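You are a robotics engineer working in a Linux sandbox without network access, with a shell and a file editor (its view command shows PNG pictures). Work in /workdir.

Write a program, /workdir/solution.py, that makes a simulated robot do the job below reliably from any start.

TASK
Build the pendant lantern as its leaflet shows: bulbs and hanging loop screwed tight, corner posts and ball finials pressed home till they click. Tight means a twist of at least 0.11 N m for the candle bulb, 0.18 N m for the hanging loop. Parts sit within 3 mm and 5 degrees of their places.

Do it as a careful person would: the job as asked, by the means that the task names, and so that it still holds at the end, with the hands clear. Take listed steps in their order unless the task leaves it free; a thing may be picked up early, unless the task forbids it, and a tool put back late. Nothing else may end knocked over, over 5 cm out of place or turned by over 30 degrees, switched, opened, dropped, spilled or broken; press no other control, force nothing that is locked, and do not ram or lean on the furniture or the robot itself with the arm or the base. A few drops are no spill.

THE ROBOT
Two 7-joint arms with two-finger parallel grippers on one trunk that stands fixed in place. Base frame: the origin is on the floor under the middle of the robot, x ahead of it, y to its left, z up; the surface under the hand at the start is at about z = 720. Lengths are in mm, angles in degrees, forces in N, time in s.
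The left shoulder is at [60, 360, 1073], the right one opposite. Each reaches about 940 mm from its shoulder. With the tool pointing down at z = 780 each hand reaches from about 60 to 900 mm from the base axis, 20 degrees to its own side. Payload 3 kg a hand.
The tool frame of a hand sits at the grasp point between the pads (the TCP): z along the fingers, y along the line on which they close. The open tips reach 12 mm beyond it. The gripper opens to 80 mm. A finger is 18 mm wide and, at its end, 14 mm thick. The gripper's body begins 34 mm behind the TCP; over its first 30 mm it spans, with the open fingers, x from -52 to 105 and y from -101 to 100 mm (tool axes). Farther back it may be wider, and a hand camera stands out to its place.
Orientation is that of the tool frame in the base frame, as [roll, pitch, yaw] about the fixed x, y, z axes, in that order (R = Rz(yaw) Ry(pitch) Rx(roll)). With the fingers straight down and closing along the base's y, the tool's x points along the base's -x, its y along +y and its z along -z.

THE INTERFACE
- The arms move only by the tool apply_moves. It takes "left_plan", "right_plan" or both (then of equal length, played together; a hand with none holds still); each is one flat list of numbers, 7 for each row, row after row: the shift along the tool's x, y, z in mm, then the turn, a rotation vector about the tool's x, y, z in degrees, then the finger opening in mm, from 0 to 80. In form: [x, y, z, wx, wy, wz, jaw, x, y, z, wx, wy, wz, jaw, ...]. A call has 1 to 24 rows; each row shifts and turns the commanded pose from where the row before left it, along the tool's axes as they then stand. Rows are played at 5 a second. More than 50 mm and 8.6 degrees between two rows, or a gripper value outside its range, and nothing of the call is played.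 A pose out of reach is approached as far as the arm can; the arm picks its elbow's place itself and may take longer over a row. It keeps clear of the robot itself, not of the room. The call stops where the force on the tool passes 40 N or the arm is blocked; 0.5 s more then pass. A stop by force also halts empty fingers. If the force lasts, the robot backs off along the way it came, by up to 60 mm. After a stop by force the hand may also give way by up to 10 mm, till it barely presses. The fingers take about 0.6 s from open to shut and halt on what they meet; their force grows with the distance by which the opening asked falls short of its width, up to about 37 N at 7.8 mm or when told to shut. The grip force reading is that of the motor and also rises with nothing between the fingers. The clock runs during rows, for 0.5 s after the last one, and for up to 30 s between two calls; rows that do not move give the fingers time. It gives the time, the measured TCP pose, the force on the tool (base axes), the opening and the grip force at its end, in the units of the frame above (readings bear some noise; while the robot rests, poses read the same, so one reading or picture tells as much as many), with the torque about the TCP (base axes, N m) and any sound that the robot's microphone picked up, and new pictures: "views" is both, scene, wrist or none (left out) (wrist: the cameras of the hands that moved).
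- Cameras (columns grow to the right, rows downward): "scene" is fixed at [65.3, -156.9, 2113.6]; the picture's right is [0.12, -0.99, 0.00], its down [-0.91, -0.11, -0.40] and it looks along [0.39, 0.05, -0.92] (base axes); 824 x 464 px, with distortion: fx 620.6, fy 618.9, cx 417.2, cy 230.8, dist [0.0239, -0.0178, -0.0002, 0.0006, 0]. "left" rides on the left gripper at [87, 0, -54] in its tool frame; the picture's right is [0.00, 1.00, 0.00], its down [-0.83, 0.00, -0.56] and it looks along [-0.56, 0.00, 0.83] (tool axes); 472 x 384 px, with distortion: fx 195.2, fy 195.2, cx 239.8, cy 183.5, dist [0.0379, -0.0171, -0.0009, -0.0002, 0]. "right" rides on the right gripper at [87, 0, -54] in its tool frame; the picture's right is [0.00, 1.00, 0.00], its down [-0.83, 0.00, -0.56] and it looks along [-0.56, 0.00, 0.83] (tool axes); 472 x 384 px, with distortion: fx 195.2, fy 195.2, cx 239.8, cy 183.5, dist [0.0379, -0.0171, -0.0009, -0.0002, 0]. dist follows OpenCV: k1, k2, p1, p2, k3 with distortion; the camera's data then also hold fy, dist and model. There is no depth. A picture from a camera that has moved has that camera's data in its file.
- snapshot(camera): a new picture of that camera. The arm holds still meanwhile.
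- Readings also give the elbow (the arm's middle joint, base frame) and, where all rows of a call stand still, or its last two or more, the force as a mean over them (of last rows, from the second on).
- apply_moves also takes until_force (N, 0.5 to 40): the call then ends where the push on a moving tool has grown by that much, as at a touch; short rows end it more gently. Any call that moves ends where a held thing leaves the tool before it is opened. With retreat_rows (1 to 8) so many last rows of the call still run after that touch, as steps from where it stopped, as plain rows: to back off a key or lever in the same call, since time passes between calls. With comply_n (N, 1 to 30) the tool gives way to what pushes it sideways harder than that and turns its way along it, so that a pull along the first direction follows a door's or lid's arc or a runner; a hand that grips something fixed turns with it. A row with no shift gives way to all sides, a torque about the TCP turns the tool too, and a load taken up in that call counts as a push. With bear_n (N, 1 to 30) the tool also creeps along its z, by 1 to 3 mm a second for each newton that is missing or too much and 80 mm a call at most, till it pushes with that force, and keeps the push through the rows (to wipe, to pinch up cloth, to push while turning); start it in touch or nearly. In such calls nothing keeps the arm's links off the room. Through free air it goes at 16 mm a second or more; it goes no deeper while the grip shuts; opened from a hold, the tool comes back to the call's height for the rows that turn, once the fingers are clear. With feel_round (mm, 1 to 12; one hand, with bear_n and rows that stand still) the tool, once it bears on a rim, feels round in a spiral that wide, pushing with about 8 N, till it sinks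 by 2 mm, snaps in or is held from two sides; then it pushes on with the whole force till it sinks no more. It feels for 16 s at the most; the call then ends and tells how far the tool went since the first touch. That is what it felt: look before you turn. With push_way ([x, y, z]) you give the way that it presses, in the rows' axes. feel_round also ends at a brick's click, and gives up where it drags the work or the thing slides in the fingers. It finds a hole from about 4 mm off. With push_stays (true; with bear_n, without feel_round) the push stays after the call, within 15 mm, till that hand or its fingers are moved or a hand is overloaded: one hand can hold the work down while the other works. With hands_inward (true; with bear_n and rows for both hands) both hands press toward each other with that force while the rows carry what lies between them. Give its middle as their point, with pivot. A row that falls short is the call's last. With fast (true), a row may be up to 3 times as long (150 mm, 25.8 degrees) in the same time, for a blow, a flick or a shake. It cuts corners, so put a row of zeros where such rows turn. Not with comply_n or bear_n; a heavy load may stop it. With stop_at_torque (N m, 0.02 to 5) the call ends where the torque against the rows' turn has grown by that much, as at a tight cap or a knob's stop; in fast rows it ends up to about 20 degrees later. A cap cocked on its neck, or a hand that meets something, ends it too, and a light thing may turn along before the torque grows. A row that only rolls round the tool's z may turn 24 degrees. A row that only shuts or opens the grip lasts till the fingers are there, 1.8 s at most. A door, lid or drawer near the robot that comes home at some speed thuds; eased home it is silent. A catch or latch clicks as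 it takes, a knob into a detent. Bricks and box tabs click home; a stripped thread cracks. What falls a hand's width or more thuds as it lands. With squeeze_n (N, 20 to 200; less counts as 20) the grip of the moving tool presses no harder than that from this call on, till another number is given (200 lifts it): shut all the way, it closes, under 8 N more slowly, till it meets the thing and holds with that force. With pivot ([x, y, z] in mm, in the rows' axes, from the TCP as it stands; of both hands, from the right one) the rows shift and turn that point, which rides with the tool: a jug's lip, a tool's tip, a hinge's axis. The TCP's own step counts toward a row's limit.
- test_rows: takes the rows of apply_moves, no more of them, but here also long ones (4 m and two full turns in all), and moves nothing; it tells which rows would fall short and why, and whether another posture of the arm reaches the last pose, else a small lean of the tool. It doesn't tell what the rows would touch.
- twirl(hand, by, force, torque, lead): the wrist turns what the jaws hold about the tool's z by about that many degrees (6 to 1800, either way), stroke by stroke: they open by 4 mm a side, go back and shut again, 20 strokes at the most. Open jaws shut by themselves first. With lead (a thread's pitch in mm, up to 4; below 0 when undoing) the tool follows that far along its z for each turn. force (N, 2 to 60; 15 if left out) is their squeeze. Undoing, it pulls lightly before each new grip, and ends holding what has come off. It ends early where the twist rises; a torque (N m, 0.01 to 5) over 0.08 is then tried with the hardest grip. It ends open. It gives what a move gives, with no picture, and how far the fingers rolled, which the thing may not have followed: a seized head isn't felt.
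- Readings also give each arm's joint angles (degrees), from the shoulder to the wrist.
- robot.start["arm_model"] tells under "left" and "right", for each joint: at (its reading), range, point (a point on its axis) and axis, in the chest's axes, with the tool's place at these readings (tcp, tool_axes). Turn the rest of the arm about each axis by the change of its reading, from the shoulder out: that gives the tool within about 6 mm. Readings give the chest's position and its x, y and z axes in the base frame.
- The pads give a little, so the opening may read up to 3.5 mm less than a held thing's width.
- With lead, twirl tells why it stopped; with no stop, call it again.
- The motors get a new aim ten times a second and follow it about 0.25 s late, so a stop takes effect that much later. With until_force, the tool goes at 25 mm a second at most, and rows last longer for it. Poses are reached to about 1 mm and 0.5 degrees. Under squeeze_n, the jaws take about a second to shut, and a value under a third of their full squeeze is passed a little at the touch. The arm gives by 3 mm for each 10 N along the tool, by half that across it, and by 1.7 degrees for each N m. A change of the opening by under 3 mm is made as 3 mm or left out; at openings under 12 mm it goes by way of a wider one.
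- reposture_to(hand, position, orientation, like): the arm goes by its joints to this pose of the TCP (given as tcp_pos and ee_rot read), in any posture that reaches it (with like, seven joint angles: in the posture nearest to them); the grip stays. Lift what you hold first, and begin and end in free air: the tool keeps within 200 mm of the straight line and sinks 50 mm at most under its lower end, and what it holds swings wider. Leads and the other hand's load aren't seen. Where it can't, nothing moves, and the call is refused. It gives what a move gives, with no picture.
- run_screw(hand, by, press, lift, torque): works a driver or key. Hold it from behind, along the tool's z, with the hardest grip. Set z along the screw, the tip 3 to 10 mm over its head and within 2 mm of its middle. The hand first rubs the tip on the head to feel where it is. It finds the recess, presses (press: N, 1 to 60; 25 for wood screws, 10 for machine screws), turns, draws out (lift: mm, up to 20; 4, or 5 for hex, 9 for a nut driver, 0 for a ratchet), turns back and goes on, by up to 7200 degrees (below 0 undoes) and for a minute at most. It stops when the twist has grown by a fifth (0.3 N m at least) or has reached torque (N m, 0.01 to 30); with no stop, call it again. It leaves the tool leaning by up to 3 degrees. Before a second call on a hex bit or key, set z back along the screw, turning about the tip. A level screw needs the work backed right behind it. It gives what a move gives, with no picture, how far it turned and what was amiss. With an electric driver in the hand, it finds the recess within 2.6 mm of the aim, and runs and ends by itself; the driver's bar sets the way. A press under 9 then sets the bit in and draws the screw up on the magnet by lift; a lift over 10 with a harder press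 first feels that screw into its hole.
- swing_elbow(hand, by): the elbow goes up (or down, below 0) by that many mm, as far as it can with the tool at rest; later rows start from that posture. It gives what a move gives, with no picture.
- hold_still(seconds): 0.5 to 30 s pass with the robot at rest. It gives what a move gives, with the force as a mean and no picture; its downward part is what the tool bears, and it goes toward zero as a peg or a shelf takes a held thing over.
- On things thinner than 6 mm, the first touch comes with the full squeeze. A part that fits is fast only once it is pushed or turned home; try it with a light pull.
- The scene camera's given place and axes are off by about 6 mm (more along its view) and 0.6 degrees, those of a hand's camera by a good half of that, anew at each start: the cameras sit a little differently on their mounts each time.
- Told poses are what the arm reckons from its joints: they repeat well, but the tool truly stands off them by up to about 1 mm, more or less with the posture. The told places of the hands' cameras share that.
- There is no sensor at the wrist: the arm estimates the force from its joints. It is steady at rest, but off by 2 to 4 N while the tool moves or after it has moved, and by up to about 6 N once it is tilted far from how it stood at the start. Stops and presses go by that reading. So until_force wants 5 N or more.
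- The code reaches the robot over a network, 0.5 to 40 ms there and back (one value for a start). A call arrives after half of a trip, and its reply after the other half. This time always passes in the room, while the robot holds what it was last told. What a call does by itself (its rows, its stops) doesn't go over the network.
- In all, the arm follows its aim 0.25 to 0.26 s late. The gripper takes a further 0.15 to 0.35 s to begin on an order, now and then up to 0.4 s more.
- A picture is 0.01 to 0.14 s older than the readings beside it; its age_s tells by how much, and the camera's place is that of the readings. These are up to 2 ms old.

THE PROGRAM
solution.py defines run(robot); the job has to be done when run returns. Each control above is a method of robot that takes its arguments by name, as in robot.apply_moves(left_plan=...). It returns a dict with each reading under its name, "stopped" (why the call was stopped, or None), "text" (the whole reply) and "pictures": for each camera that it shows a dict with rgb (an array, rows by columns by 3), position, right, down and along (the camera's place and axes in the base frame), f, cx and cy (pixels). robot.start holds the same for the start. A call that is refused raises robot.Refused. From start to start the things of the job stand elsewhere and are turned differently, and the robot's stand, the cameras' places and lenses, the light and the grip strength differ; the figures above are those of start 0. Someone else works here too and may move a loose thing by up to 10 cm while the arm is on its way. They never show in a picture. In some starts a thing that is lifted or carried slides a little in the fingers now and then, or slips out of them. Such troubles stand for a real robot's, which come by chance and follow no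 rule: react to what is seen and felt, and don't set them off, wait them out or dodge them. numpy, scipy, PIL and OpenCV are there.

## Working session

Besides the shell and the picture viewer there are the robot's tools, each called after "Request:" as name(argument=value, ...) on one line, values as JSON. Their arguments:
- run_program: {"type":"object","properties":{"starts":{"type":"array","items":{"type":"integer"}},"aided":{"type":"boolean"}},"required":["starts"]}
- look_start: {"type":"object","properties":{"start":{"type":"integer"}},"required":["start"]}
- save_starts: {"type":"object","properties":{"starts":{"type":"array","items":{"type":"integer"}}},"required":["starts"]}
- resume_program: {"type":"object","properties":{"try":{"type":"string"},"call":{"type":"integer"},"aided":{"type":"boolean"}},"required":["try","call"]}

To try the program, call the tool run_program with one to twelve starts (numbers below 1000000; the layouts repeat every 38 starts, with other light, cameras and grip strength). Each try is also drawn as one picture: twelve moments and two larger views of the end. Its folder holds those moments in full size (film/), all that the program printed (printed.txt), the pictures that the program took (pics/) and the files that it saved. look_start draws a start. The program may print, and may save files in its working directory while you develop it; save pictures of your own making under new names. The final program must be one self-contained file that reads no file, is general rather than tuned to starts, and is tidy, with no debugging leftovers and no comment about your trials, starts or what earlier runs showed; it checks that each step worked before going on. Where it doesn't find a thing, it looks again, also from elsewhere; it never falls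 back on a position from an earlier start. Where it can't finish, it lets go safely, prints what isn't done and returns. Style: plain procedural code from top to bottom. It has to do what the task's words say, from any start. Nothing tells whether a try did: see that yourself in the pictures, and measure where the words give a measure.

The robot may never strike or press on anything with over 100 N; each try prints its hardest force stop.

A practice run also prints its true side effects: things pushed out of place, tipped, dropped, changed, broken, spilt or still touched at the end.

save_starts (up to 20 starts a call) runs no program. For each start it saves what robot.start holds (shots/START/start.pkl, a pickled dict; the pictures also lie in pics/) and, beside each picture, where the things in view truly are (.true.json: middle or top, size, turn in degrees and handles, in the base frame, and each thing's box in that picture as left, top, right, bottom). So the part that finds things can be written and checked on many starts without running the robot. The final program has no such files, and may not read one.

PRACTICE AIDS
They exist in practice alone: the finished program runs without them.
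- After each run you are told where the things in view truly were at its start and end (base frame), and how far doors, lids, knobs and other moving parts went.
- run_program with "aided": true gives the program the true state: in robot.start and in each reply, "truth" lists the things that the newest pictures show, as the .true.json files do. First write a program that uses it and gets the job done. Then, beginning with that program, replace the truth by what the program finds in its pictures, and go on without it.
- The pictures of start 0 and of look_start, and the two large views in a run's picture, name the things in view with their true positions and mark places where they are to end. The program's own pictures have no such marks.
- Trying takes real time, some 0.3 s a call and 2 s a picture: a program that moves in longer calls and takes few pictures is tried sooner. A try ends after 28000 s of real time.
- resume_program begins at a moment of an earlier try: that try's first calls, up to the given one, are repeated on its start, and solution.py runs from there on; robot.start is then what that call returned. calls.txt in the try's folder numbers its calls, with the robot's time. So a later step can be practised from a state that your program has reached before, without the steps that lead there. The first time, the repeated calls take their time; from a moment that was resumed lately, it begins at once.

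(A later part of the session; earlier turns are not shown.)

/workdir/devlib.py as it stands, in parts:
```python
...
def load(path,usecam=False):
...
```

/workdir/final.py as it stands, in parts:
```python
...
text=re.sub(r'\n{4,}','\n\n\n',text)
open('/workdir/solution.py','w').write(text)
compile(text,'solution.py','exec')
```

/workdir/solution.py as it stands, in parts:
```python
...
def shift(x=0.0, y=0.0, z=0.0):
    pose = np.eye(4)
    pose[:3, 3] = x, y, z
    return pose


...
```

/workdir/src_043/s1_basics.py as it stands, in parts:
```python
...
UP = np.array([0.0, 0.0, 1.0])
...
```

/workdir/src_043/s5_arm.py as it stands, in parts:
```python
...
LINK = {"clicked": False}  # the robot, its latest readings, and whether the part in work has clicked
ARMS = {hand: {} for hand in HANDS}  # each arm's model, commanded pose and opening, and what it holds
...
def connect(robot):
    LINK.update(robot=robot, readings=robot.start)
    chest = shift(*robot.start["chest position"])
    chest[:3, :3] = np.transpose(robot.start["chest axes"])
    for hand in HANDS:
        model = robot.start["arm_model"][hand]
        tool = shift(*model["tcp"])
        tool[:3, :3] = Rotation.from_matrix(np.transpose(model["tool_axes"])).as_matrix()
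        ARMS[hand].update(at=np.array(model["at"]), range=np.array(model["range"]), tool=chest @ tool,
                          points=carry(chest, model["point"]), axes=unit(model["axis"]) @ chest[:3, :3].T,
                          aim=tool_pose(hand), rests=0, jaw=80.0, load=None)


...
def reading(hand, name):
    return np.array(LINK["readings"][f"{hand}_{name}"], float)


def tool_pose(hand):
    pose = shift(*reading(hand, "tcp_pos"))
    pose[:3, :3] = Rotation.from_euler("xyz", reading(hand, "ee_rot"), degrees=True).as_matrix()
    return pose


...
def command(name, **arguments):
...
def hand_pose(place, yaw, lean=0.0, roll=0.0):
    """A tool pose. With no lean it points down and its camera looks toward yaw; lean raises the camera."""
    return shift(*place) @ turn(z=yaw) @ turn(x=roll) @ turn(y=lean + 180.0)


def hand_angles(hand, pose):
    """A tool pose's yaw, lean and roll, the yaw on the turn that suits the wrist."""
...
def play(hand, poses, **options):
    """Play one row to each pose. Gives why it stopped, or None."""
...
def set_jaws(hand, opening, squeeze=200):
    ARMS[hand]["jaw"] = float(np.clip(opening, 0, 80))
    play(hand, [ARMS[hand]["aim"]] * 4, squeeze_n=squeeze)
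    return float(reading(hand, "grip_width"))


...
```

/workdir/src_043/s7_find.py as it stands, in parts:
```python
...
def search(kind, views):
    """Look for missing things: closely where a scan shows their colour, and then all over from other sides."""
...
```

View /workdir/v/a.png

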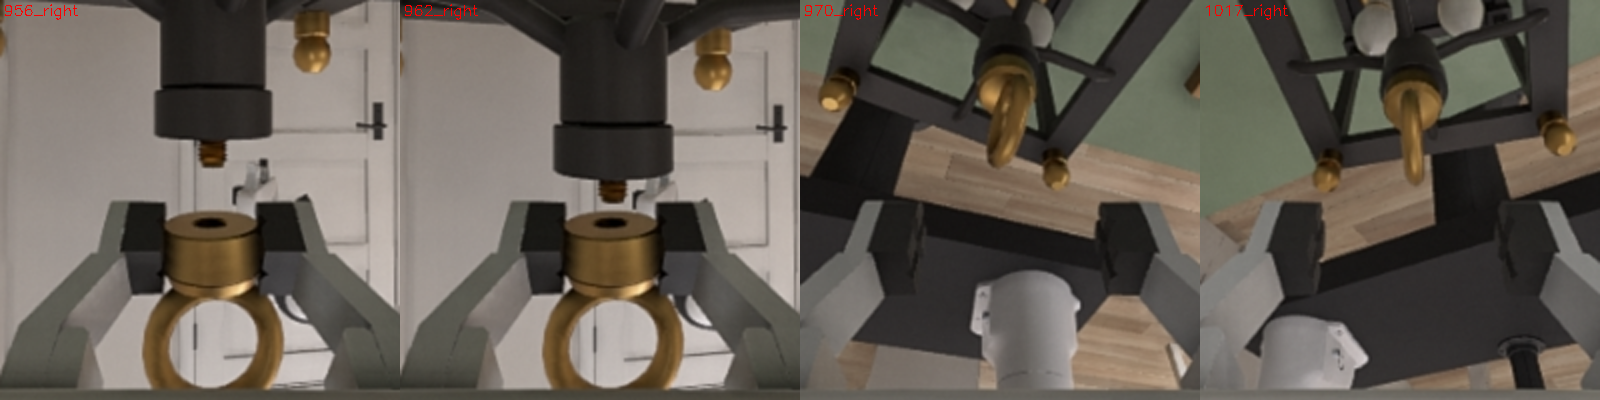

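```bash
cd /workdir && python3 - <<'EOF'
import re,glob,collections
C=collections.Counter()
for d in sorted(glob.glob('runs/03[0-8]_*')+glob.glob('runs/04[0-2]_*')):
    try: L=open(d+'/trace.txt').read().split('\n')
    except: continue
    t=0;seq=[]
    for l in L:
        m=re.match(r'#(\d+) t(\d+) ',l)
        if not m: continue
        dt=int(m[2])-t;t=int(m[2])
        if ' twirl ' in l:
            why=re.search(r'q \[[^\]]*\] (.*?) ?\{',l)[1];lead=re.search(r"lead': ([\d.]+)",l)[1];st=re.search(r"strokes': (\d+)",l)[1]
            C[lead,re.sub(r'[\d.]+','N',why)[:150],st]+=1
            if lead=='1.5': seq.append('%d%s'%(dt,'*' if why else ''))
    print(d[5:],' '.join(seq),end=' | ')
print()
for k in sorted(C): print(C[k],k)
EOF
grep -h "allow a turn" -r runs/00*/printed.txt | head -3
```

```text
030_start10 10 9 10 10 10 10 10 9 14* 12* | 030_start11  | 030_start15 9 9 9 10 10 9 9 10 22* 13* | 030_start16  | 030_start17  | 030_start18  | 030_start19  | 030_start3  | 030_start5 11 11 10 10 10 10 11 11 14* 14* | 030_start7  | 030_start8  | 030_start9  | 031_start3  | 032_start11 10 24 9 10 9 10 9 9 15* 13* | 032_start16 9 10 10 10 9 9 9 10 13* 13* | 032_start17 10 11 11 10 11 10 10 12 50* 22* 14* 13* | 032_start18 10 10 9 10 9 10 10 10 46 21* 16* 13* | 032_start19  | 032_start3 9 9 9 9 9 10 9 10 14* 13* | 032_start7 10 9 10 9 10 10 10 9 14* 13* | 032_start8 9 10 9 9 10 9 10 9 39* 21* 12* 12* | 032_start9  | 033_start0 10 10 11 9 9 10 10 9 41* 22* 13* 13* | 033_start1 10 10 10 10 9 10 10 9 14* 14* | 033_start12 9 10 10 10 9 10 10 9 15* 13* | 033_start13 8 10 9 10 9 9 24 10 24* 13* | 033_start14 21 9 10 9 10 10 10 10 33* 13* | 033_start19 9 10 10 10 9 9 10 10 39* 21* 12* 13* | 033_start2 11 10 10 10 10 10 10 9 14* 13* | 033_start4 9 10 10 9 10 10 10 10 16* 13* |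 033_start43 10 11 10 11 10 10 11 11 42* 14* | 033_start48 10 10 10 10 11 10 9 10 18* 14* | 033_start6 9 10 9 10 9 10 9 10 14* 12* | 033_start9 11 10 11 10 11 11 10 11 14* 14* | 034_start9 26 10 11 10 10 10 11 10 14* 13* | 035_start19  | 036_start38 9 9 9 9 9 9 8 9 24* 13* | 036_start39 10 11 10 10 10 9 10 10 48* 16* 13* | 036_start40 10 9 10 9 10 10 10 10 13* 13* | 036_start41  | 036_start42 9 10 9 10 10 24 10 10 15* 12* | 036_start44 10 25 10 10 10 9 10 9 13* 12* | 036_start45 10 10 9 10 9 10 25 9 22* 13* | 036_start46 10 9 40 34 36 8 10 10 9 24* 12* | 036_start47  | 036_start49 10 10 9 9 9 10 9 9 13* 12* | 036_start50 9 10 9 9 10 9 25 10 43* 17* 13* 13* | 036_start51 9 10 9 9 10 10 10 10 39* 21* 19* 17* 13* 12* | 037_start19  | 038_start52 9 10 11 24 10 10 10 10 32* 12* | 038_start53 9 10 10 10 10 10 10 10 33* 13* | 038_start54 10 10 10 9 10 10 10 10 17* 14* | 038_start55 9 10 10 10 9 10 9 9 34 15* 13* 13* | 038_start56 9 10 11 10 10 10 25 9 16* 12* | 038_start57 10 10 9 10 9 10 10 10 45* 21* 14* 14* | 038_start79 10 9 9 10 9 10 9 9 13* 12* | 038_start81 8 9 9 10 9 9 9 10 24* 12* | 038_start83 10 9 10 10 9 10 10 10 13* 13* | 038_start84 11 11 11 10 11 10 9 11 25* 14* | 038_start85 9 9 10 10 10 10 9 10 15* 12* | 038_start86 10 10 9 10 10 10 9 24 14* 13* | 040_start47 9 10 24 9 10 10 10 9 22* 12* | 041_start41 9 10 10 10 9 10 9 9 14* 12* | 042_start19 9 9 10 9 10 9 10 9 13* 13* | 
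370 ('1.5', '', '2')
2 ('1.5', '', '3')
11 ('1.5', '', '4')
4 ('1.5', '', '5')
4 ('1.5', 'the grip shut on nothing', '1')
7 ('1.5', 'the grip shut on nothing', '2')
6 ('1.5', 'the grip shut on nothing', '3')
1 ('1.5', 'the grip shut on nothing', '5')
79 ('1.5', 'the twist at the wrist rose to the torque asked for', '2')
13 ('1.5', 'the twist at the wrist rose to the torque asked for', '3')
1 ('1.5', 'the twist at the wrist rose to the torque asked for', '4')
2 ('1.5', 'the twist at the wrist rose to the torque asked for', '5')
2 ('1.5', 'the twist at the wrist rose to the torque asked for', '6')
996 ('2.5', '', '2')
332 ('2.5', 'the twist at the wrist rose to the torque asked for', '2')
left joints allow a turn about the tool's z of: [250.0, -130.0]
dict_keys(['stopped', 'text', 'time', 'left_tcp_pos', 'left_ee_rot', 'left_force', 'left_wrist_torque', 'left_grip_width', 'left_finger_force', 'left_joint angles', 'left_elbow', 'right_tcp_pos', 'right_ee_rot', 'right_force', 'right_wrist_torque', 'right_grip_width', 'right_finger_force', 'right_joint angles', 'right_elbow', "left joints allow a turn about the tool's z of", 'chest position', 'chest axes', 'truth', 'pictures'])
```

```bash
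cd /workdir && for d in 038_start57 036_start51 036_start46 038_start52; do echo == $d; grep -B1 "twirl.*lead': 1.5" runs/$d/trace.txt | grep -v '^--' | sed -E "s/'force'.*0.3\}//; s/\{'by': ([0-9]*)[.0-9]*,/\1/; s/ q \[.* (-?[0-9]+)\] / q\1 /; s/'fingers rolled'/r/; s/the twist at the wrist //; s/'stops so far.*//; s/'hardest.*//; s/  */ /g; s/^#[0-9]* //" | awk 'NR%2==1{split($0,a,"] ");printf "%s -> ", a[2]; next}{print}' | cut -c1-170 | tail -n +3; done; grep -h "the twist\|twist" runs/00[0-9]*/printed.txt | sort | uniq -c | sort -rn | head -5 | cut -c1-250
```

```text
== 038_start57
[201.7 -0. -0.2 -> t1868 r twirl 178 [ 564. -120.1 1015. ] [23.7 -0.1 0.2] F [ 1.3 -1. -0.2] w 13.4 0.1 q2 {r: 178.0, 'strokes': 2}
[203.6 -0.1 0.1 -> t1886 r twirl 178 [ 563.9 -120.4 1014.3] [25.8 -0.1 0.1] F [ 1.7 -1.5 0.5] w 13.4 0.0 q0 {r: 178.0, 'strokes': 2}
[25.8 0.3 -0.2 -> t1897 r twirl 95 [ 563.8 -120. 1012.6] [-69.9 -0.1 -0.3] F [ 1.5 -0.7 1. ] w 13.4 0.0 q96 {r: 95.0, 'strokes': 2}
[110.1 0. -0.  -> t1914 r twirl 178 [ 564.2 -119.7 1012. ] [-67.6 -0.1 0.2] F [1.7 0.2 0.4] w 13.7 0.0 q94 {r: 178.0, 'strokes': 2}
[112.3 0.1 -0.  -> t1932 r twirl 178 [ 564. -120.5 1012.1] [-65.6 0.1 -0.1] F [ 1.1 0.2 -1.2] w 13.4 0.0 q92 {r: 178.0, 'strokes': 2}
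[114.4 -0.1 0.  -> t1949 r twirl 178 [ 563.9 -120.1 1011. ] [-64. -0.1 -0.1] F [ 3. 1. -1.4] w 13.4 0.0 q90 {r: 178.0, 'strokes': 2}
[116.4 0.1 0.  -> t2002 r twirl 178 [ 563.7 -120.3 1028.9] [81.6 -0.3 -0.3] F [2. 0.4 0.5] w 0.0 26.1 q-55 the grip shut on nothing {r: 117.0, 'strokes': 3}
[81.7 0.1 -0.2 -> t2025 r twirl 151 [ 565.6 -121. 1014.8] [-3.3 0.1 1. ] F [ 2.1 -2.1 0.6] w 6.7 20.1 q28 the grip shut on nothing {r: 84.0, 'strokes': 2}
[175.7 -0. -0.  -> t2046 r twirl 178 [ 563.9 -120.6 1010.8] [170.2 0. -0. ] F [2. 0.1 0.1] w 13.2 0.1 q-143 rose to the torque asked for {r: 2.0, 'strokes': 2}
[170.2 -0. -0.  -> t2062 r twirl 178 [ 563.8 -120.7 1011.2] [162.9 0.1 0.1] F [ 1.8 -1.3 -0.7] w 14.9 0.1 q-136 rose to the torque asked for {r: 2.0, 'strokes': 2}
== 036_start51
[110.4 -0.5 -0.1 -> t1999 r twirl 178 [ 533.8 -154.9 1014.5] [-67.5 0.2 0.1] F [-0.6 0.2 0.7] w 13.4 0.1 q90 {r: 178.0, 'strokes': 2}
[112.6 0.1 0.  -> t2016 r twirl 178 [ 534.2 -154.5 1013.5] [-65.5 0.1 0.1] F [-0.3 1.3 0.7] w 13.4 0.1 q88 {r: 178.0, 'strokes': 2}
[114.5 0. 0.3 -> t2034 r twirl 178 [ 533.7 -153.1 1013.1] [-63.4 0.1 -0.1] F [0.2 0.4 0.1] w 13.4 0.1 q87 {r: 178.0, 'strokes': 2}
[116.3 0. -0.3 -> t2052 r twirl 178 [ 533.6 -154.8 1012.8] [-61.7 0.1 -0. ] F [-0.7 1.2 1. ] w 13.7 0.0 q85 {r: 178.0, 'strokes': 2}
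[118.5 0.2 -0.  -> t2069 r twirl 178 [ 534.5 -154.1 1012. ] [-59.7 -0.4 -0. ] F [ 0.9 -0.1 0.4] w 13.4 0.1 q83 {r: 178.0, 'strokes': 2}
[120.3 -0.2 0.  -> t2087 r twirl 178 [ 533.9 -152.8 1011.6] [-57.4 0.1 -0.2] F [-0.3 1.1 0.5] w 13.4 0.1 q81 {r: 178.0, 'strokes': 2}
[122.6 0. -0.2 -> t2134 r twirl 178 [ 533.1 -153.2 1029.1] [91.7 0. 0.1] F [-0.4 0.3 1.2] w 0.0 23.6 q-69 the grip shut on nothing {r: 117.0, 'strokes': 3}
[91.7 0. 0.1 -> t2158 r twirl 163 [ 522.2 -160.2 1002.5] [61.1 0.1 3.4] F [1.1 0.8 0.7] w 9.8 16.4 q-41 the grip shut on nothing {r: 87.0, 'strokes': 2}
[61.1 -0.1 -0.  -> t2179 r twirl 132 [ 543.1 -152.1 1013.8] [31.4 -0.5 -3.3] F [0.7 0.1 0. ] w 9.8 18.0 q-5 the grip shut on nothing {r: 60.0, 'strokes': 1}
[32.1 -0.2 0.4 -> t2198 r twirl 103 [ 535.5 -154.2 1008. ] [12.1 0.3 0.1] F [0.2 0. 1.7] w 7.0 28.0 q11 the grip shut on nothing {r: 20.0, 'strokes': 1}
[191.9 0.1 0.1 -> t2218 r twirl 178 [ 535.2 -154.7 1010.4] [190.7 0.2 -0.1] F [0.4 1.6 0. ] w 13.7 0.0 q-168 rose to the torque asked for {r: 2.0, 'strokes': 2}
[190.7 0.2 -0.1 -> t2232 r twirl 178 [ 534.7 -154.7 1010.6] [187. -0.2 0.1] F [-0.4 1.1 0.4] w 13.7 0.0 q-164 rose to the torque asked for {r: 2.0, 'strokes': 2}
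== 036_start46
[114.6 0.1 0.3 -> t1608 r twirl 178 [ 567.9 -72.5 1015.1] [107.1 -0.1 0.2] F [-0.5 -0.4 0.3] w 53.6 0.1 q-76 {
[107.1 -0.1 0.2 -> t1644 r twirl 172 [ 568.4 -73.1 1017.4] [107. -0.2 0.1] F [-0.2 -0.7 0.1] w 53.6 0.0 q-76 {
[107. 0.2 -0.1 -> t1682 r twirl 172 [ 567.7 -72.1 1015.9] [45.2 -0. -0.2] F [-0.4 0.2 1. ] w 54.0 0.0 q-14 {
[45.2 -0. -0.2 -> t1693 r twirl 110 [ 567.2 -74.2 1014.7] [-64.8 0.1 0.2] F [-0.1 0.5 0.5] w 13.6 0.1 q95 {
[115.3 0.2 0.2 -> t1711 r twirl 178 [ 568. -72.8 1014.4] [-62.8 -0.3 -0.3] F [-0.7 0.9 0.5] w 13.6 0.2 q93 {
[117.4 -0.2 -0.1 -> t1728 r twirl 178 [ 567.5 -72.8 1013.5] [-60.5 -0. 0.1] F [ 0.9 -0.3 0.6] w 13.6 0.0 q91 {
[119.4 -0.2 -0.3 -> t1745 r twirl 178 [ 567.7 -72.9 1013. ] [-58.4 0.3 0.3] F [ 0. -1.5 -0.1] w 13.6 0.0 q88 {
[121.5 0.1 0.2 -> t1777 r twirl 178 [ 568.4 -73.3 1012.3] [17.2 0.1 0.2] F [ 0.2 -0.9 0.4] w 33.6 0.1 q14 rose to the torque asked for {
[197.4 0. 0.1 -> t1797 r twirl 178 [ 567.9 -73.2 1012.3] [191.7 0. -0.1] F [0.9 0. 1. ] w 13.8 0.1 q-158 rose to the torque asked for {
== 038_start52
[108.1 -0.1 0.  -> t1877 r twirl 178 [ 661.5 -138. 1014.6] [-69.8 -0.1 -0. ] F [ 0.4 -0.4 -0.8] w 13.7 0.1 q91 {r: 178.0, 'strokes': 2}
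[110. -0.3 -0.4 -> t1909 r twirl 178 [ 661.4 -136.7 1013.9] [-77.7 0.1 0.5] F [ 0.3 -1.3 -0.7] w 33.3 0.0 q98 {r: 178.0, 'strokes': 4}
[102.5 -0.2 0.2 -> t1927 r twirl 176 [ 661.8 -136. 1013.6] [-74.6 0.1 0.1] F [2. 0.2 0.3] w 13.7 0.1 q95 {r: 177.0, 'strokes': 2}
[105.3 0.3 0.2 -> t1945 r twirl 178 [ 661.2 -136.5 1012.3] [-72.7 0.2 -0. ] F [-0.1 0. 0.9] w 13.7 0.1 q93 {r: 178.0, 'strokes': 2}
[107.6 0.2 0.  -> t1963 r twirl 178 [ 661.1 -135.8 1012.2] [-70.7 -0.2 -0.1] F [1.8 0.5 0.8] w 13.7 0.1 q91 {r: 178.0, 'strokes': 2}
[109.6 0.1 0.3 -> t1981 r twirl 178 [ 661.4 -137.3 1011.1] [-68.4 -0. -0.2] F [ 1.1 -0.4 0.3] w 13.7 0.0 q88 {r: 178.0, 'strokes': 2}
[111.4 0.1 -0.2 -> t2020 r twirl 178 [ 661.2 -136.8 1014. ] [21.6 0.1 0.1] F [ 0.2 -1.2 0.4] w 33.3 0.0 q1 rose to the torque asked for {r: 129.0, 'strokes': 4}
[21.6 0.1 0.1 -> t2035 r twirl 96 [ 662. -136.5 1010.7] [17.8 0.1 0.1] F [ 1.1 0. -0.7] w 13.7 0.0 q5 rose to the torque asked for {r: 2.0, 'strokes': 2}
```

```bash
cd /workdir && grep -l "stop_at_torque" runs/*/solution.py | head; python3 - <<'EOF'
import re,glob
O=[]
for d in sorted(glob.glob('runs/03[0-8]_*')+glob.glob('runs/04[0-2]_*')):
    try: L=open(d+'/trace.txt').read().split('\n')
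    except: continue
    t=0;tot=0;yaw=0
    for l in L:
        m=re.match(r'#(\d+) t(\d+) .*?\[[^\]]*\] \[ *(\S+)',l)
        if not m: continue
        dt=int(m[2])-t;t=int(m[2]);y0=yaw;yaw=float(m[3])
        if ' twirl ' in l and "lead': 1.5" in l:
            why=re.search(r'q \[[^\]]*\] (.*?) ?\{',l)[1];st=re.search(r"strokes': (\d+)",l)[1];r=float(re.search(r"rolled': ([\d.]+)",l)[1]);w=re.search(r' w (\S+)',l)[1]
            if why: O.append((r,'r%d s%s net%d w%s tot%d%s'%(r,st,y0-yaw,w,tot,'' if 'rose' in why else ' N')));break
            tot+=r
print('; '.join(o[1] for o in sorted(O)))
EOF
cat src/s1_basics.py src/s5_arm.py > /tmp/head.py
cat /tmp/head.py - > solution.py <<'EOF'

np.set_printoptions(precision=2, suppress=True, linewidth=200)
def log(tag):
    r=LINK['readings'];h='right'
    print(tag,'t%.0f'%r['time'],reading(h,'tcp_pos'),hand_angles(h,tool_pose(h)),'F',reading(h,'force'),'T',reading(h,'wrist_torque')[2],'w',r[h+'_grip_width'],r[h+'_finger_force'],r['stopped'] or '',r.get('heard') or '',r.get('fingers rolled',''),r.get('strokes',''))
def base(robot):
    print([(t['centre'],t['yaw']) for t in robot.snapshot(camera='right')['truth'] if 'base' in t['name'] or 'loop' in t['name']])
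def run(robot):
    import base64,pickle,zlib
    robot.start['arm_model']=MODEL
    connect(robot);h='right';arm=ARMS[h];log('start');base(robot)
    spot=arm['aim'][:3,3].copy();first=hand_angles(h,arm['aim'])[0]
    for k in range(10):
        set_jaws(h,0,20);log('shut')
        step=7.5 if k<6 else 3.75
        for part in range(int(180/step/24)):
            stopped=play(h,[hand_pose(spot-1.5*a/360*UP,first-a) for a in step*(np.arange(1,25)+24*part)],stop_at_torque=0.15);log(' turn')
            if stopped: break
        if stopped:
            base(robot)
            for i in range(3):
                r=command('twirl',hand=h,by=20.,force=15,lead=1.5,torque=0.3);arm['aim']=tool_pose(h);log('twirl')
            base(robot)
            if r['stopped']: break
        turned=first-hand_angles(h,tool_pose(h))[0]
        spot=spot-1.5*turned/360*UP
        set_jaws(h,48)
        first=first-turned+(180 if turned>150 else 0)
        y=hand_angles(h,arm['aim'])[0]
        play(h,[hand_pose(spot,a) for a in np.linspace(y,first,26)[1:]])
EOF
python3 - <<'EOF'
import pickle
m=pickle.load(open('/workdir/shots/0/start.pkl','rb'))['arm_model']
import json
open('/workdir/solution.py','a').write('MODEL='+repr(json.loads(json.dumps(m,default=lambda a:a.tolist())))+'\n')
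EOF
python3 -c "import solution"
```

```text
runs/020_start13/solution.py
runs/024_start6/solution.py
runs/025_start6/solution.py
runs/026_start6/solution.py
runs/027_start6/solution.py
r11 s1 net16 w7.0 tot1530 N; r11 s2 net18 w13.7 tot1424; r11 s2 net19 w13.9 tot1424; r12 s2 net20 w13.7 tot1424; r21 s2 net27 w13.7 tot1424; r22 s2 net28 w13.4 tot1424; r22 s2 net28 w13.6 tot1424; r22 s2 net28 w13.6 tot1424; r22 s2 net28 w13.7 tot1424; r22 s2 net28 w13.7 tot1424; r22 s2 net28 w13.8 tot1424; r22 s2 net28 w13.9 tot1424; r22 s2 net29 w13.5 tot1424; r22 s2 net29 w13.6 tot1424; r22 s2 net29 w13.6 tot1424; r22 s2 net29 w13.7 tot1424; r22 s2 net30 w13.3 tot1424; r22 s2 net30 w13.6 tot1424; r22 s2 net31 w13.8 tot1424; r64 s3 net71 w13.9 tot1381; r64 s3 net73 w13.5 tot1389; r64 s3 net75 w13.9 tot1375; r64 s3 net76 w13.8 tot1374; r64 s3 net82 w13.8 tot1378; r64 s3 net89 w14.0 tot1374; r77 s2 net45 w33.5 tot1409; r77 s2 net57 w33.5 tot1388; r77 s2 net58 w33.5 tot1386; r87 s2 net32 w15.8 tot1520 N; r93 s3 net101 w14.0 tot1366; r110 s3 net24 w0.0 tot1346 N; r117 s3 net30 w0.0 tot1343 N; r117 s3 net34 w0.0 tot1341 N; r117 s3 net38 w0.0 tot1342 N; r124 s3 net56 w0.0 tot1343 N; r128 s3 net102 w33.5 tot1351; r128 s3 net96 w33.6 tot1346; r129 s3 net104 w33.6 tot1442; r129 s3 net87 w13.7 tot1366; r129 s4 net89 w33.3 tot1355; r131 s3 net50 w0.0 tot1354 N; r144 s5 net47 w0.2 tot1368 N; r144 s6 net61 w33.0 tot1359; r152 s3 net107 w33.6 tot1341; r152 s3 net108 w33.3 tot1342; r152 s5 net180 w33.6 tot1341; r158 s6 net101 w33.5 tot1350; r166 s5 net114 w33.6 tot1344
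```

Request:
resume_program(try="043_start35", call=912, aided=true)

```text
start 35: the program crashed; ended at 2081 s after 54 calls; force stops 1, the hardest at 40 N; side effects: ln loop is still touched; picture: runs/045_start35/film.png
truly, at the start (base frame, mm): lantern base middle [589.0, -139.0, 765.0], turned -99.0 degrees; drip cup middle [782.0, -139.0, 726.0], turned 94.0 degrees; candle sleeve middle [443.0, -500.0, 747.0], turned -93.0 degrees; drip cup middle [446.0, -267.0, 726.0], turned 102.0 degrees; candle sleeve middle [669.0, -338.0, 747.0], turned 108.0 degrees; drip cup middle [749.0, -524.0, 726.0], turned -76.0 degrees; candle sleeve middle [455.0, -202.0, 747.0], turned 87.0 degrees; lantern roof middle [623.0, 106.0, 756.0], turned -86.0 degrees; crown collar middle [850.0, -176.0, 726.0], turned -56.0 degrees; candle bulb middle [524.0, -300.0, 736.0], turned 9.0 degrees; candle bulb middle [741.0, -190.0, 735.0], turned -109.0 degrees; candle bulb middle [787.0, -402.0, 736.0], turned 179.0 degrees; corner post middle [570.0, 275.0, 825.0], turned -88.0 degrees; ball finial middle [506.0, 142.0, 729.0], turned 26.0 degrees; corner post middle [626.0, 277.0, 825.0], turned -88.0 degrees; ball finial middle [430.0, 251.0, 729.0], turned -101.0 degrees
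truly, at the end (base frame, mm): lantern base middle [587.0, -141.0, 765.0], turned -98.0 degrees; drip cup middle [565.0, -170.0, 748.0], turned 101.0 degrees; candle sleeve middle [573.0, -106.0, 781.0], turned -87.0 degrees; drip cup middle [574.0, -106.0, 748.0], turned 109.0 degrees; candle sleeve middle [624.0, -146.0, 781.0], turned 114.0 degrees; drip cup middle [625.0, -146.0, 748.0], turned -83.0 degrees; candle sleeve middle [564.0, -170.0, 781.0], turned 94.0 degrees; lantern roof middle [588.0, -140.0, 939.0], turned -98.0 degrees; crown collar middle [588.0, -140.0, 961.0], turned -140.0 degrees; candle bulb middle [565.0, -170.0, 837.0], turned -88.0 degrees; candle bulb middle [573.0, -106.0, 837.0], turned -100.0 degrees; candle bulb middle [624.0, -146.0, 837.0], turned -43.0 degrees; corner post middle [650.0, -223.0, 826.0], turned -98.0 degrees; ball finial middle [670.0, -78.0, 928.0], turned 61.0 degrees; corner post middle [505.0, -203.0, 826.0], turned -98.0 degrees; ball finial middle [650.0, -223.0, 928.0], turned -96.0 degrees
20.0 1
[([587.0, -141.0, 765.0], -98.0)]
shut t2024 [ 587.8 -140.9 1013.2] [-40.9  -0.    0.2] F [-1.  -1.7 -1.2] T -0.12 w 6.7 17.9    
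 turn t2026 [ 587.5 -141.3 1013.2] [-61.7   0.    0.2] F [-0.2 -1.1 -0.1] T -0.01 w 6.7 18.3 stopped in row 4 (right hand): the torque grew by the amount asked; the commanded pose is now the measured one   
[([587.0, -141.0, 765.0], -98.0)]
twirl t2031 [ 587.3 -141.3 1013.1] [-81.7  -0.    0.1] F [-0.3 -1.5  0.7] T -0.03 w 13.8 0.0   20.0 1
twirl t2048 [ 587.  -140.8 1013.2] [-40.4   0.    0.2] F [ 0.4 -0.6  0.9] T -0.12 w 33.6 0.1   20.0 1
twirl t2054 [ 587.1 -140.4 1013.4] [-60.5  -0.    0.2] F [ 0.6 -1.7  0.2] T -0.07 w 13.4 0.1   20.0 1
[([587.0, -141.0, 765.0], -98.0)]
shut t2066 [ 588.  -140.6 1013. ] [-60.5  -0.    0.2] F [ 0.3 -1.8  0.7] T -0.04 w 6.4 28.2    
 turn t2069 [ 587.9 -140.3 1013. ] [218.6   0.3   0.1] F [-0.6 -3.4  1.7] T -0.12 w 6.4 28.6    
shut t2080 [ 587.6 -140.8 1015.7] [218.6  -0.3   0. ] F [-0.4 -0.8  1.1] T -0.08 w 6.7 23.4    
 turn t2081 [ 587.6 -140.8 1015.7] [218.6  -0.3   0. ] F [-0.2 -0.6  1.1] T -0.07 w 6.7 23.7    
Traceback (most recent call last):
  File "solution.py", line 114, in command
    LINK["readings"] = getattr(LINK["robot"], name)(**arguments)
                       ~~~~~~~~~~~~~~~~~~~~~~~~~~~~^^^^^^^^^^^^^
Refused: row 1 steps farther than a row can; nothing moved

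The above exception was the direct cause of the following exception:

Traceback (most recent call last):
  File "solution.py", line 290, in run
    stopped=play(h,[hand_pose(spot-1.5*a/360*UP,first-a) for a in step*(np.arange(1,25)+24*part)],stop_at_torque=0.15);log(' turn')
  File "solution.py", line 228, in play
    stopped = command("apply_moves", **{f"{hand}_plan": [float(v) for v in rows]}, **options)["stopped"]
              ~~~~~~~^^^^^^^^^^^^^^^^^^^^^^^^^^^^^^^^^^^^^^^^^^^^^^^^^^^^^^^^^^^^^^^^^^^^^^^^
  File "solution.py", line 116, in command
    raise Setback(f"{name} was refused: {refusal}") from refusal
<run_path>.Setback: apply_moves was refused: row 1 steps farther than a row can; nothing moved
```

```bash
cd /workdir; sed 's/ (right hand): the torque grew by the amount asked; the commanded pose is now the measured one/ TQ/; s/  */ /g' runs/045_start35/printed.txt | head -42 | cut -c1-190; grep -n "stop_at_torque" runs/027_start6/solution.py runs/020_start13/solution.py | cut -c1-200
```

```text
start t1883 [ 587.9 -140.4 1016.2] [177.8 0.1 0.2] F [-0.5 -0.7 0.5] T -0.01 w 48.3 0.1 
[([587.0, -141.0, 765.0], -98.0)]
shut t1887 [ 587.8 -140.4 1016.2] [177.9 0.1 0.2] F [-0.7 -0.7 0.3] T -0.01 w 6.4 33.6 
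 turn t1894 [ 587.7 -140.3 1015.7] [-2. -0. 0.3] F [-2.5 0.6 0. ] T 0.04 w 6.4 33.9 
shut t1905 [ 588.4 -140.3 1016.3] [178.1 -0. 0.1] F [-0.1 -0.7 1. ] T -0.04 w 6.4 28.3 
 turn t1911 [ 588. -140.4 1015.8] [31.5 -0.1 0.1] F [-0.6 -2.5 0. ] T -0.03 w 6.4 28.3 stopped in row 20 TQ 
[([587.0, -141.0, 765.0], -98.0)]
twirl t1916 [ 588. -140.4 1015.7] [11.7 -0.1 0.1] F [ 0.1 -0.7 0.5] T -0.02 w 13.4 0.0 20.0 1
twirl t1921 [ 588. -140.3 1015.7] [-8.3 -0.1 0.1] F [ 1.1 -1.2 0.8] T -0.06 w 13.8 0.0 20.0 1
twirl t1926 [ 587.7 -140.3 1015.4] [-28.2 -0.1 0.1] F [-0.1 -0.1 0.6] T -0.07 w 13.4 0.1 20.0 1
[([587.0, -141.0, 765.0], -98.0)]
shut t1938 [ 588.3 -140.9 1015. ] [151.9 -0.2 0. ] F [-0.5 0.1 0.7] T -0.08 w 6.4 28.7 
 turn t1939 [ 588.2 -140.9 1014.9] [130.2 -0.2 -0.1] F [-0.7 -1.7 0. ] T -0.04 w 6.4 29.4 stopped in row 4 TQ 
[([587.0, -141.0, 765.0], -98.0)]
twirl t1944 [ 588.2 -141. 1014.9] [110.3 -0.2 -0.1] F [ 0. -1. 0.2] T -0.13 w 13.4 0.2 20.0 1
twirl t1950 [ 588.1 -141. 1014.8] [90.1 -0.2 -0.1] F [-0.4 -0.4 -0.3] T -0.17 w 13.8 0.0 20.0 1
twirl t1955 [ 588. -141. 1014.7] [70.3 -0.3 -0.1] F [-0.3 -2. 1.3] T -0.16 w 13.4 0.1 20.0 1
[([587.0, -141.0, 765.0], -98.0)]
shut t1966 [ 588. -139.5 1014.1] [70.3 0.2 0.1] F [-0.7 -1.6 1.2] T -0.04 w 6.7 18.7 
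 turn t1973 [ 587.8 -140.5 1013.3] [-103.1 0.1 -0.5] F [ 0.2 -0.9 -0.1] T -0.12 w 6.7 18.7 stopped in row 24 TQ 
[([587.0, -141.0, 765.0], -98.0)]
twirl t1989 [ 587.6 -140.7 1013.5] [-62.3 0.2 -0.4] F [ 0.1 -0.5 0.5] T 0.07 w 33.6 0.0 20.0 1
twirl t1996 [ 587.6 -140.7 1013.4] [-82.1 0.2 -0.4] F [-0.6 0.1 0. ] T -0.11 w 13.8 0.0 20.0 1
twirl t2013 [ 587.4 -140.2 1013.3] [-40.9 0.5 -0.2] F [-1.1 -1.5 -1.7] T -0.06 w 33.3 0.0 20.0 1
[([587.0, -141.0, 765.0], -98.0)]
shut t2024 [ 587.8 -140.9 1013.2] [-40.9 -0. 0.2] F [-1. -1.7 -1.2] T -0.12 w 6.7 17.9 
 turn t2026 [ 587.5 -141.3 1013.2] [-61.7 0. 0.2] F [-0.2 -1.1 -0.1] T -0.01 w 6.7 18.3 stopped in row 4 TQ 
[([587.0, -141.0, 765.0], -98.0)]
twirl t2031 [ 587.3 -141.3 1013.1] [-81.7 -0. 0.1] F [-0.3 -1.5 0.7] T -0.03 w 13.8 0.0 20.0 1
twirl t2048 [ 587. -140.8 1013.2] [-40.4 0. 0.2] F [ 0.4 -0.6 0.9] T -0.12 w 33.6 0.1 20.0 1
twirl t2054 [ 587.1 -140.4 1013.4] [-60.5 -0. 0.2] F [ 0.6 -1.7 0.2] T -0.07 w 13.4 0.1 20.0 1
[([587.0, -141.0, 765.0], -98.0)]
shut t2066 [ 588. -140.6 1013. ] [-60.5 -0. 0.2] F [ 0.3 -1.8 0.7] T -0.04 w 6.4 28.2 
 turn t2069 [ 587.9 -140.3 1013. ] [218.6 0.3 0.1] F [-0.6 -3.4 1.7] T -0.12 w 6.4 28.6 
shut t2080 [ 587.6 -140.8 1015.7] [218.6 -0.3 0. ] F [-0.4 -0.8 1.1] T -0.08 w 6.7 23.4 
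 turn t2081 [ 587.6 -140.8 1015.7] [218.6 -0.3 0. ] F [-0.2 -0.6 1.1] T -0.07 w 6.7 23.7 
Traceback (most recent call last):
 File "solution.py", line 114, in command
 LINK["readings"] = getattr(LINK["robot"], name)(**arguments)
 ~~~~~~~~~~~~~~~~~~~~~~~~~~~~^^^^^^^^^^^^^
runs/027_start6/solution.py:1451:        stopped = play(hand, rows, stop_at_torque=thread["twist"] + 0.1)
runs/020_start13/solution.py:949:            play(h,line(ARMS[h]['aim'],G@turn(z=40*sp/2),sp),stop_at_torque=t);tq(h)
```

```bash
cd /workdir && python3 - <<'EOF'
s=open('solution.py').read()
a=s.index("    for k in range(10):");b=s.index("MODEL={")
s=s[:a]+'''    most,least,left,held=198.,-72.,1440.,0
    ring=first
    for k in range(14):
        first=most+5-(most+5-ring)%180
        y=hand_angles(h,arm['aim'])[0]
        if k: play(h,[hand_pose(spot,a) for a in np.linspace(y,first,int(abs(y-first)/7.5)+2)[1:]])
        allow=LINK['readings'].get("right joints allow a turn about the tool's z of")
        by=min(first-least,178)
        if left>45: by=min(by,left-15)
        r=command('twirl',hand=h,by=float(by),force=15,lead=1.5,torque=0.3);arm['aim']=tool_pose(h);log('allow %s first %.0f by %.0f'%(allow,first,by))
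        set_jaws(h,48)
        rolled=first-hand_angles(h,tool_pose(h))[0];left-=rolled;ring-=rolled;spot=spot-1.5*rolled/360*UP
        held=held+1 if 'rose' in (r['stopped'] or '') else 0
        if held==2: break
    base(robot)
    play(h,[shift(z=30)@arm['aim']])
'''+s[b:]
open('solution.py','w').write(s)
EOF
```

```text
(no output)
```

Request:
resume_program(try="043_start35", call=912, aided=true)

```text
start 35: the program ran to its end; ended at 2073 s after 39 calls; force stops 0; side effects: none; picture: runs/046_start35/film.png
truly, at the start (base frame, mm): lantern base middle [589.0, -139.0, 765.0], turned -99.0 degrees; drip cup middle [782.0, -139.0, 726.0], turned 94.0 degrees; candle sleeve middle [443.0, -500.0, 747.0], turned -93.0 degrees; drip cup middle [446.0, -267.0, 726.0], turned 102.0 degrees; candle sleeve middle [669.0, -338.0, 747.0], turned 108.0 degrees; drip cup middle [749.0, -524.0, 726.0], turned -76.0 degrees; candle sleeve middle [455.0, -202.0, 747.0], turned 87.0 degrees; lantern roof middle [623.0, 106.0, 756.0], turned -86.0 degrees; crown collar middle [850.0, -176.0, 726.0], turned -56.0 degrees; candle bulb middle [524.0, -300.0, 736.0], turned 9.0 degrees; candle bulb middle [741.0, -190.0, 735.0], turned -109.0 degrees; candle bulb middle [787.0, -402.0, 736.0], turned 179.0 degrees; corner post middle [570.0, 275.0, 825.0], turned -88.0 degrees; ball finial middle [506.0, 142.0, 729.0], turned 26.0 degrees; corner post middle [626.0, 277.0, 825.0], turned -88.0 degrees; ball finial middle [430.0, 251.0, 729.0], turned -101.0 degrees
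truly, at the end (base frame, mm): lantern base middle [587.0, -141.0, 765.0], turned -98.0 degrees; drip cup middle [565.0, -170.0, 748.0], turned 101.0 degrees; candle sleeve middle [573.0, -106.0, 781.0], turned -87.0 degrees; drip cup middle [574.0, -106.0, 748.0], turned 109.0 degrees; candle sleeve middle [624.0, -146.0, 781.0], turned 114.0 degrees; drip cup middle [625.0, -146.0, 748.0], turned -83.0 degrees; candle sleeve middle [564.0, -170.0, 781.0], turned 94.0 degrees; lantern roof middle [587.0, -141.0, 939.0], turned -98.0 degrees; crown collar middle [587.0, -141.0, 961.0], turned -140.0 degrees; candle bulb middle [565.0, -170.0, 837.0], turned -88.0 degrees; candle bulb middle [573.0, -106.0, 837.0], turned -100.0 degrees; candle bulb middle [624.0, -146.0, 837.0], turned -43.0 degrees; corner post middle [650.0, -223.0, 826.0], turned -98.0 degrees; ball finial middle [670.0, -78.0, 928.0], turned 61.0 degrees; corner post middle [505.0, -203.0, 826.0], turned -98.0 degrees; ball finial middle [650.0, -223.0, 928.0], turned -96.0 degrees
start t1883 [ 587.9 -140.4 1016.2] [177.8   0.1   0.2] F [-0.5 -0.7  0.5] T -0.01 w 48.3 0.1    
[([587.0, -141.0, 765.0], -98.0)]
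allow [270.0, -60.0] first 178 by 178 t1908 [ 587.  -140.  1015.9] [-10.3   0.1   0.1] F [ 0.4 -1.6  0. ] T -0.17 w 33.3 0.1   178.0 4
allow [260.0, -60.0] first 170 by 178 t1926 [ 586.7 -139.8 1014.6] [-8.2  0.1 -0.1] F [ 0.3 -1.2  0.8] T -0.02 w 13.8 0.2   178.0 2
allow [260.0, -60.0] first 172 by 178 t1944 [ 587.7 -140.1 1014.3] [-6.5 -0.1 -0.1] F [-0.4 -1.3  0.1] T -0.07 w 13.4 0.0   178.0 2
allow [270.0, -60.0] first 173 by 178 t1962 [ 587.  -140.1 1012.8] [-4.2 -0.1  0.1] F [ 0.4 -1.2  1. ] T -0.04 w 13.8 0.1   178.0 2
allow [270.0, -60.0] first 176 by 178 t1980 [ 587.4 -139.7 1012.1] [-2.5 -0.   0.1] F [0.1 0.1 0.1] T -0.07 w 13.4 0.0   178.0 2
allow [270.0, -60.0] first 178 by 178 t1997 [ 587.6 -140.4 1012.6] [-0.1 -0.1 -0. ] F [-0.2 -1.2  0.6] T -0.02 w 13.8 0.1   178.0 2
allow [270.0, -50.0] first 180 by 178 t2015 [ 587.8 -140.1 1011. ] [ 1.7 -0.2  0. ] F [ 1.6 -1.8 -1.1] T -0.05 w 13.4 0.1   178.0 2
allow [280.0, -50.0] first 182 by 169 t2032 [ 587.5 -140.9 1010.3] [12.8  0.2  0.1] F [ 0.9 -2.7  0.4] T 0.07 w 13.8 0.0   169.0 2
allow [290.0, -40.0] first 193 by 178 t2055 [ 587.6 -140.4 1009.9] [163.3   0.1  -0. ] F [ 0.8 -1.4  0.9] T -0.01 w 13.8 0.1 the twist at the wrist rose to the torque asked for  22.0 2
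allow [260.0, -70.0] first 163 by 178 t2070 [ 587.3 -140.5 1010. ] [159.2   0.1  -0. ] F [ 1.3 -1.7 -0.2] T -0.16 w 13.8 0.0 the twist at the wrist rose to the torque asked for  1.0 2
[([587.0, -141.0, 765.0], -98.0)]
```

```bash
cd /workdir && python3 - <<'EOF'
s=open('solution.py').read()
s=s.replace("        if left>45: by=min(by,left-15)\n","        if k==1: by=80\n").replace("held=198.,-72.,1440.,0","held,snug=198.,-72.,1440.,0,False").replace("range(14)","range(22)")
s=s.replace("r=command('twirl',hand=h,by=float(by),force=15,lead=1.5,torque=0.3);","r=command('twirl',hand=h,force=15,lead=1.5,**(dict(by=25.,torque=.3) if snug else dict(by=float(by))));snug=bool(r['stopped']);").replace("'rose' in","'rose to the torque' in")
open('solution.py','w').write(s)
EOF
```

```text
(no output)
```

Request:
resume_program(try="043_start35", call=912, aided=true)

```text
start 35: the program ran to its end; ended at 2179 s after 47 calls; force stops 0; side effects: none; picture: runs/047_start35/film.png
truly, at the start (base frame, mm): lantern base middle [589.0, -139.0, 765.0], turned -99.0 degrees; drip cup middle [782.0, -139.0, 726.0], turned 94.0 degrees; candle sleeve middle [443.0, -500.0, 747.0], turned -93.0 degrees; drip cup middle [446.0, -267.0, 726.0], turned 102.0 degrees; candle sleeve middle [669.0, -338.0, 747.0], turned 108.0 degrees; drip cup middle [749.0, -524.0, 726.0], turned -76.0 degrees; candle sleeve middle [455.0, -202.0, 747.0], turned 87.0 degrees; lantern roof middle [623.0, 106.0, 756.0], turned -86.0 degrees; crown collar middle [850.0, -176.0, 726.0], turned -56.0 degrees; candle bulb middle [524.0, -300.0, 736.0], turned 9.0 degrees; candle bulb middle [741.0, -190.0, 735.0], turned -109.0 degrees; candle bulb middle [787.0, -402.0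, 736.0], turned 179.0 degrees; corner post middle [570.0, 275.0, 825.0], turned -88.0 degrees; ball finial middle [506.0, 142.0, 729.0], turned 26.0 degrees; corner post middle [626.0, 277.0, 825.0], turned -88.0 degrees; ball finial middle [430.0, 251.0, 729.0], turned -101.0 degrees
truly, at the end (base frame, mm): lantern base middle [587.0, -141.0, 765.0], turned -98.0 degrees; drip cup middle [565.0, -170.0, 748.0], turned 101.0 degrees; candle sleeve middle [573.0, -106.0, 781.0], turned -87.0 degrees; drip cup middle [574.0, -106.0, 748.0], turned 109.0 degrees; candle sleeve middle [624.0, -146.0, 781.0], turned 114.0 degrees; drip cup middle [625.0, -146.0, 748.0], turned -83.0 degrees; candle sleeve middle [564.0, -170.0, 781.0], turned 94.0 degrees; lantern roof middle [588.0, -141.0, 939.0], turned -98.0 degrees; crown collar middle [587.0, -141.0, 961.0], turned -140.0 degrees; candle bulb middle [565.0, -170.0, 837.0], turned -88.0 degrees; candle bulb middle [574.0, -106.0, 837.0], turned -100.0 degrees; candle bulb middle [624.0, -146.0, 837.0], turned -43.0 degrees; corner post middle [650.0, -223.0, 826.0], turned -98.0 degrees; ball finial middle [670.0, -78.0, 928.0], turned 61.0 degrees; corner post middle [505.0, -203.0, 826.0], turned -98.0 degrees; ball finial middle [650.0, -223.0, 928.0], turned -96.0 degrees
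start t1883 [ 587.9 -140.4 1016.2] [177.8   0.1   0.2] F [-0.5 -0.7  0.5] T -0.01 w 48.3 0.1    
[([587.0, -141.0, 765.0], -98.0)]
allow [270.0, -60.0] first 178 by 178 t1908 [ 587.  -140.  1015.9] [-10.3   0.1   0.1] F [ 0.4 -1.6  0. ] T -0.17 w 33.3 0.1   178.0 4
allow [260.0, -60.0] first 170 by 80 t1925 [ 587.4 -140.9 1014.9] [89.5  0.1 -0.1] F [ 0.1 -1.7 -0.5] T -0.24 w 13.8 0.2   80.0 2
allow [180.0, -140.0] first 90 by 162 t1963 [ 587.7 -139.7 1015.6] [89.8  0.3 -0. ] F [ 0.  -0.7  0.6] T -0.07 w 54.1 0.0   162.0 3
allow [180.0, -140.0] first 90 by 162 t1988 [ 587.3 -140.5 1016. ] [49.5 -0.   0.2] F [-0.3 -1.3  0.6] T -0.12 w 12.2 0.0 the grip shut on nothing  160.0 2
allow [140.0, -180.0] first 50 by 122 t1998 [ 588.2 -140.  1015.2] [24.7 -0.   0.2] F [-0.2 -1.2  1.6] T -0.01 w 13.4 0.0   25.0 1
allow [120.0, -210.0] first 25 by 97 t2009 [ 587.7 -140.  1014.4] [-72.2  -0.5   0. ] F [-0.7 -1.4  1. ] T 0.0 w 13.4 0.0   97.0 2
allow [200.0, -120.0] first 108 by 178 t2027 [ 587.8 -139.5 1014.5] [-70.1   0.1   0.1] F [ 0.1 -1.3 -1. ] T -0.12 w 13.8 0.0   178.0 2
allow [200.0, -120.0] first 110 by 178 t2044 [ 588.3 -140.1 1012.7] [-68.2   0.1  -0.1] F [ 0.9 -1.6  1.1] T -0.03 w 13.4 0.2   178.0 2
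allow [210.0, -120.0] first 112 by 178 t2061 [ 587.3 -140.8 1012.1] [-66.1   0.1  -0.1] F [ 0.2 -0.2  0.3] T -0.08 w 13.4 0.0   178.0 2
allow [210.0, -120.0] first 114 by 178 t2079 [ 588.  -139.7 1011.3] [-64.2  -0.3   0.1] F [ 0.7 -0.7  0.9] T -0.14 w 13.4 0.1   178.0 2
allow [210.0, -120.0] first 116 by 178 t2110 [ 587.7 -140.4 1011.5] [-2.3 -0.   0.1] F [-0.1 -1.  -0.7] T -0.04 w 33.6 0.0   178.0 3
allow [270.0, -60.0] first 178 by 178 t2145 [ 589.1 -141.2 1010.7] [163.3  -0.3   0. ] F [-0.3 -0.8  1. ] T -0.19 w 13.4 0.0 it turns too hard, or the strokes slip, at about 0.63 N m  40.0 4
allow [260.0, -70.0] first 163 by 178 t2160 [ 587.5 -140.7 1010.8] [159.6   0.1   0.2] F [-0.2 -0.3  1.3] T -0.19 w 13.8 0.1 the twist at the wrist rose to the torque asked for  2.0 2
allow [250.0, -70.0] first 160 by 178 t2176 [ 587.4 -140.7 1011. ] [155.8   0.1   0.1] F [ 0.7 -0.4  1. ] T -0.04 w 13.4 0.0 the twist at the wrist rose to the torque asked for  2.0 2
[([587.0, -141.0, 765.0], -98.0)]
```

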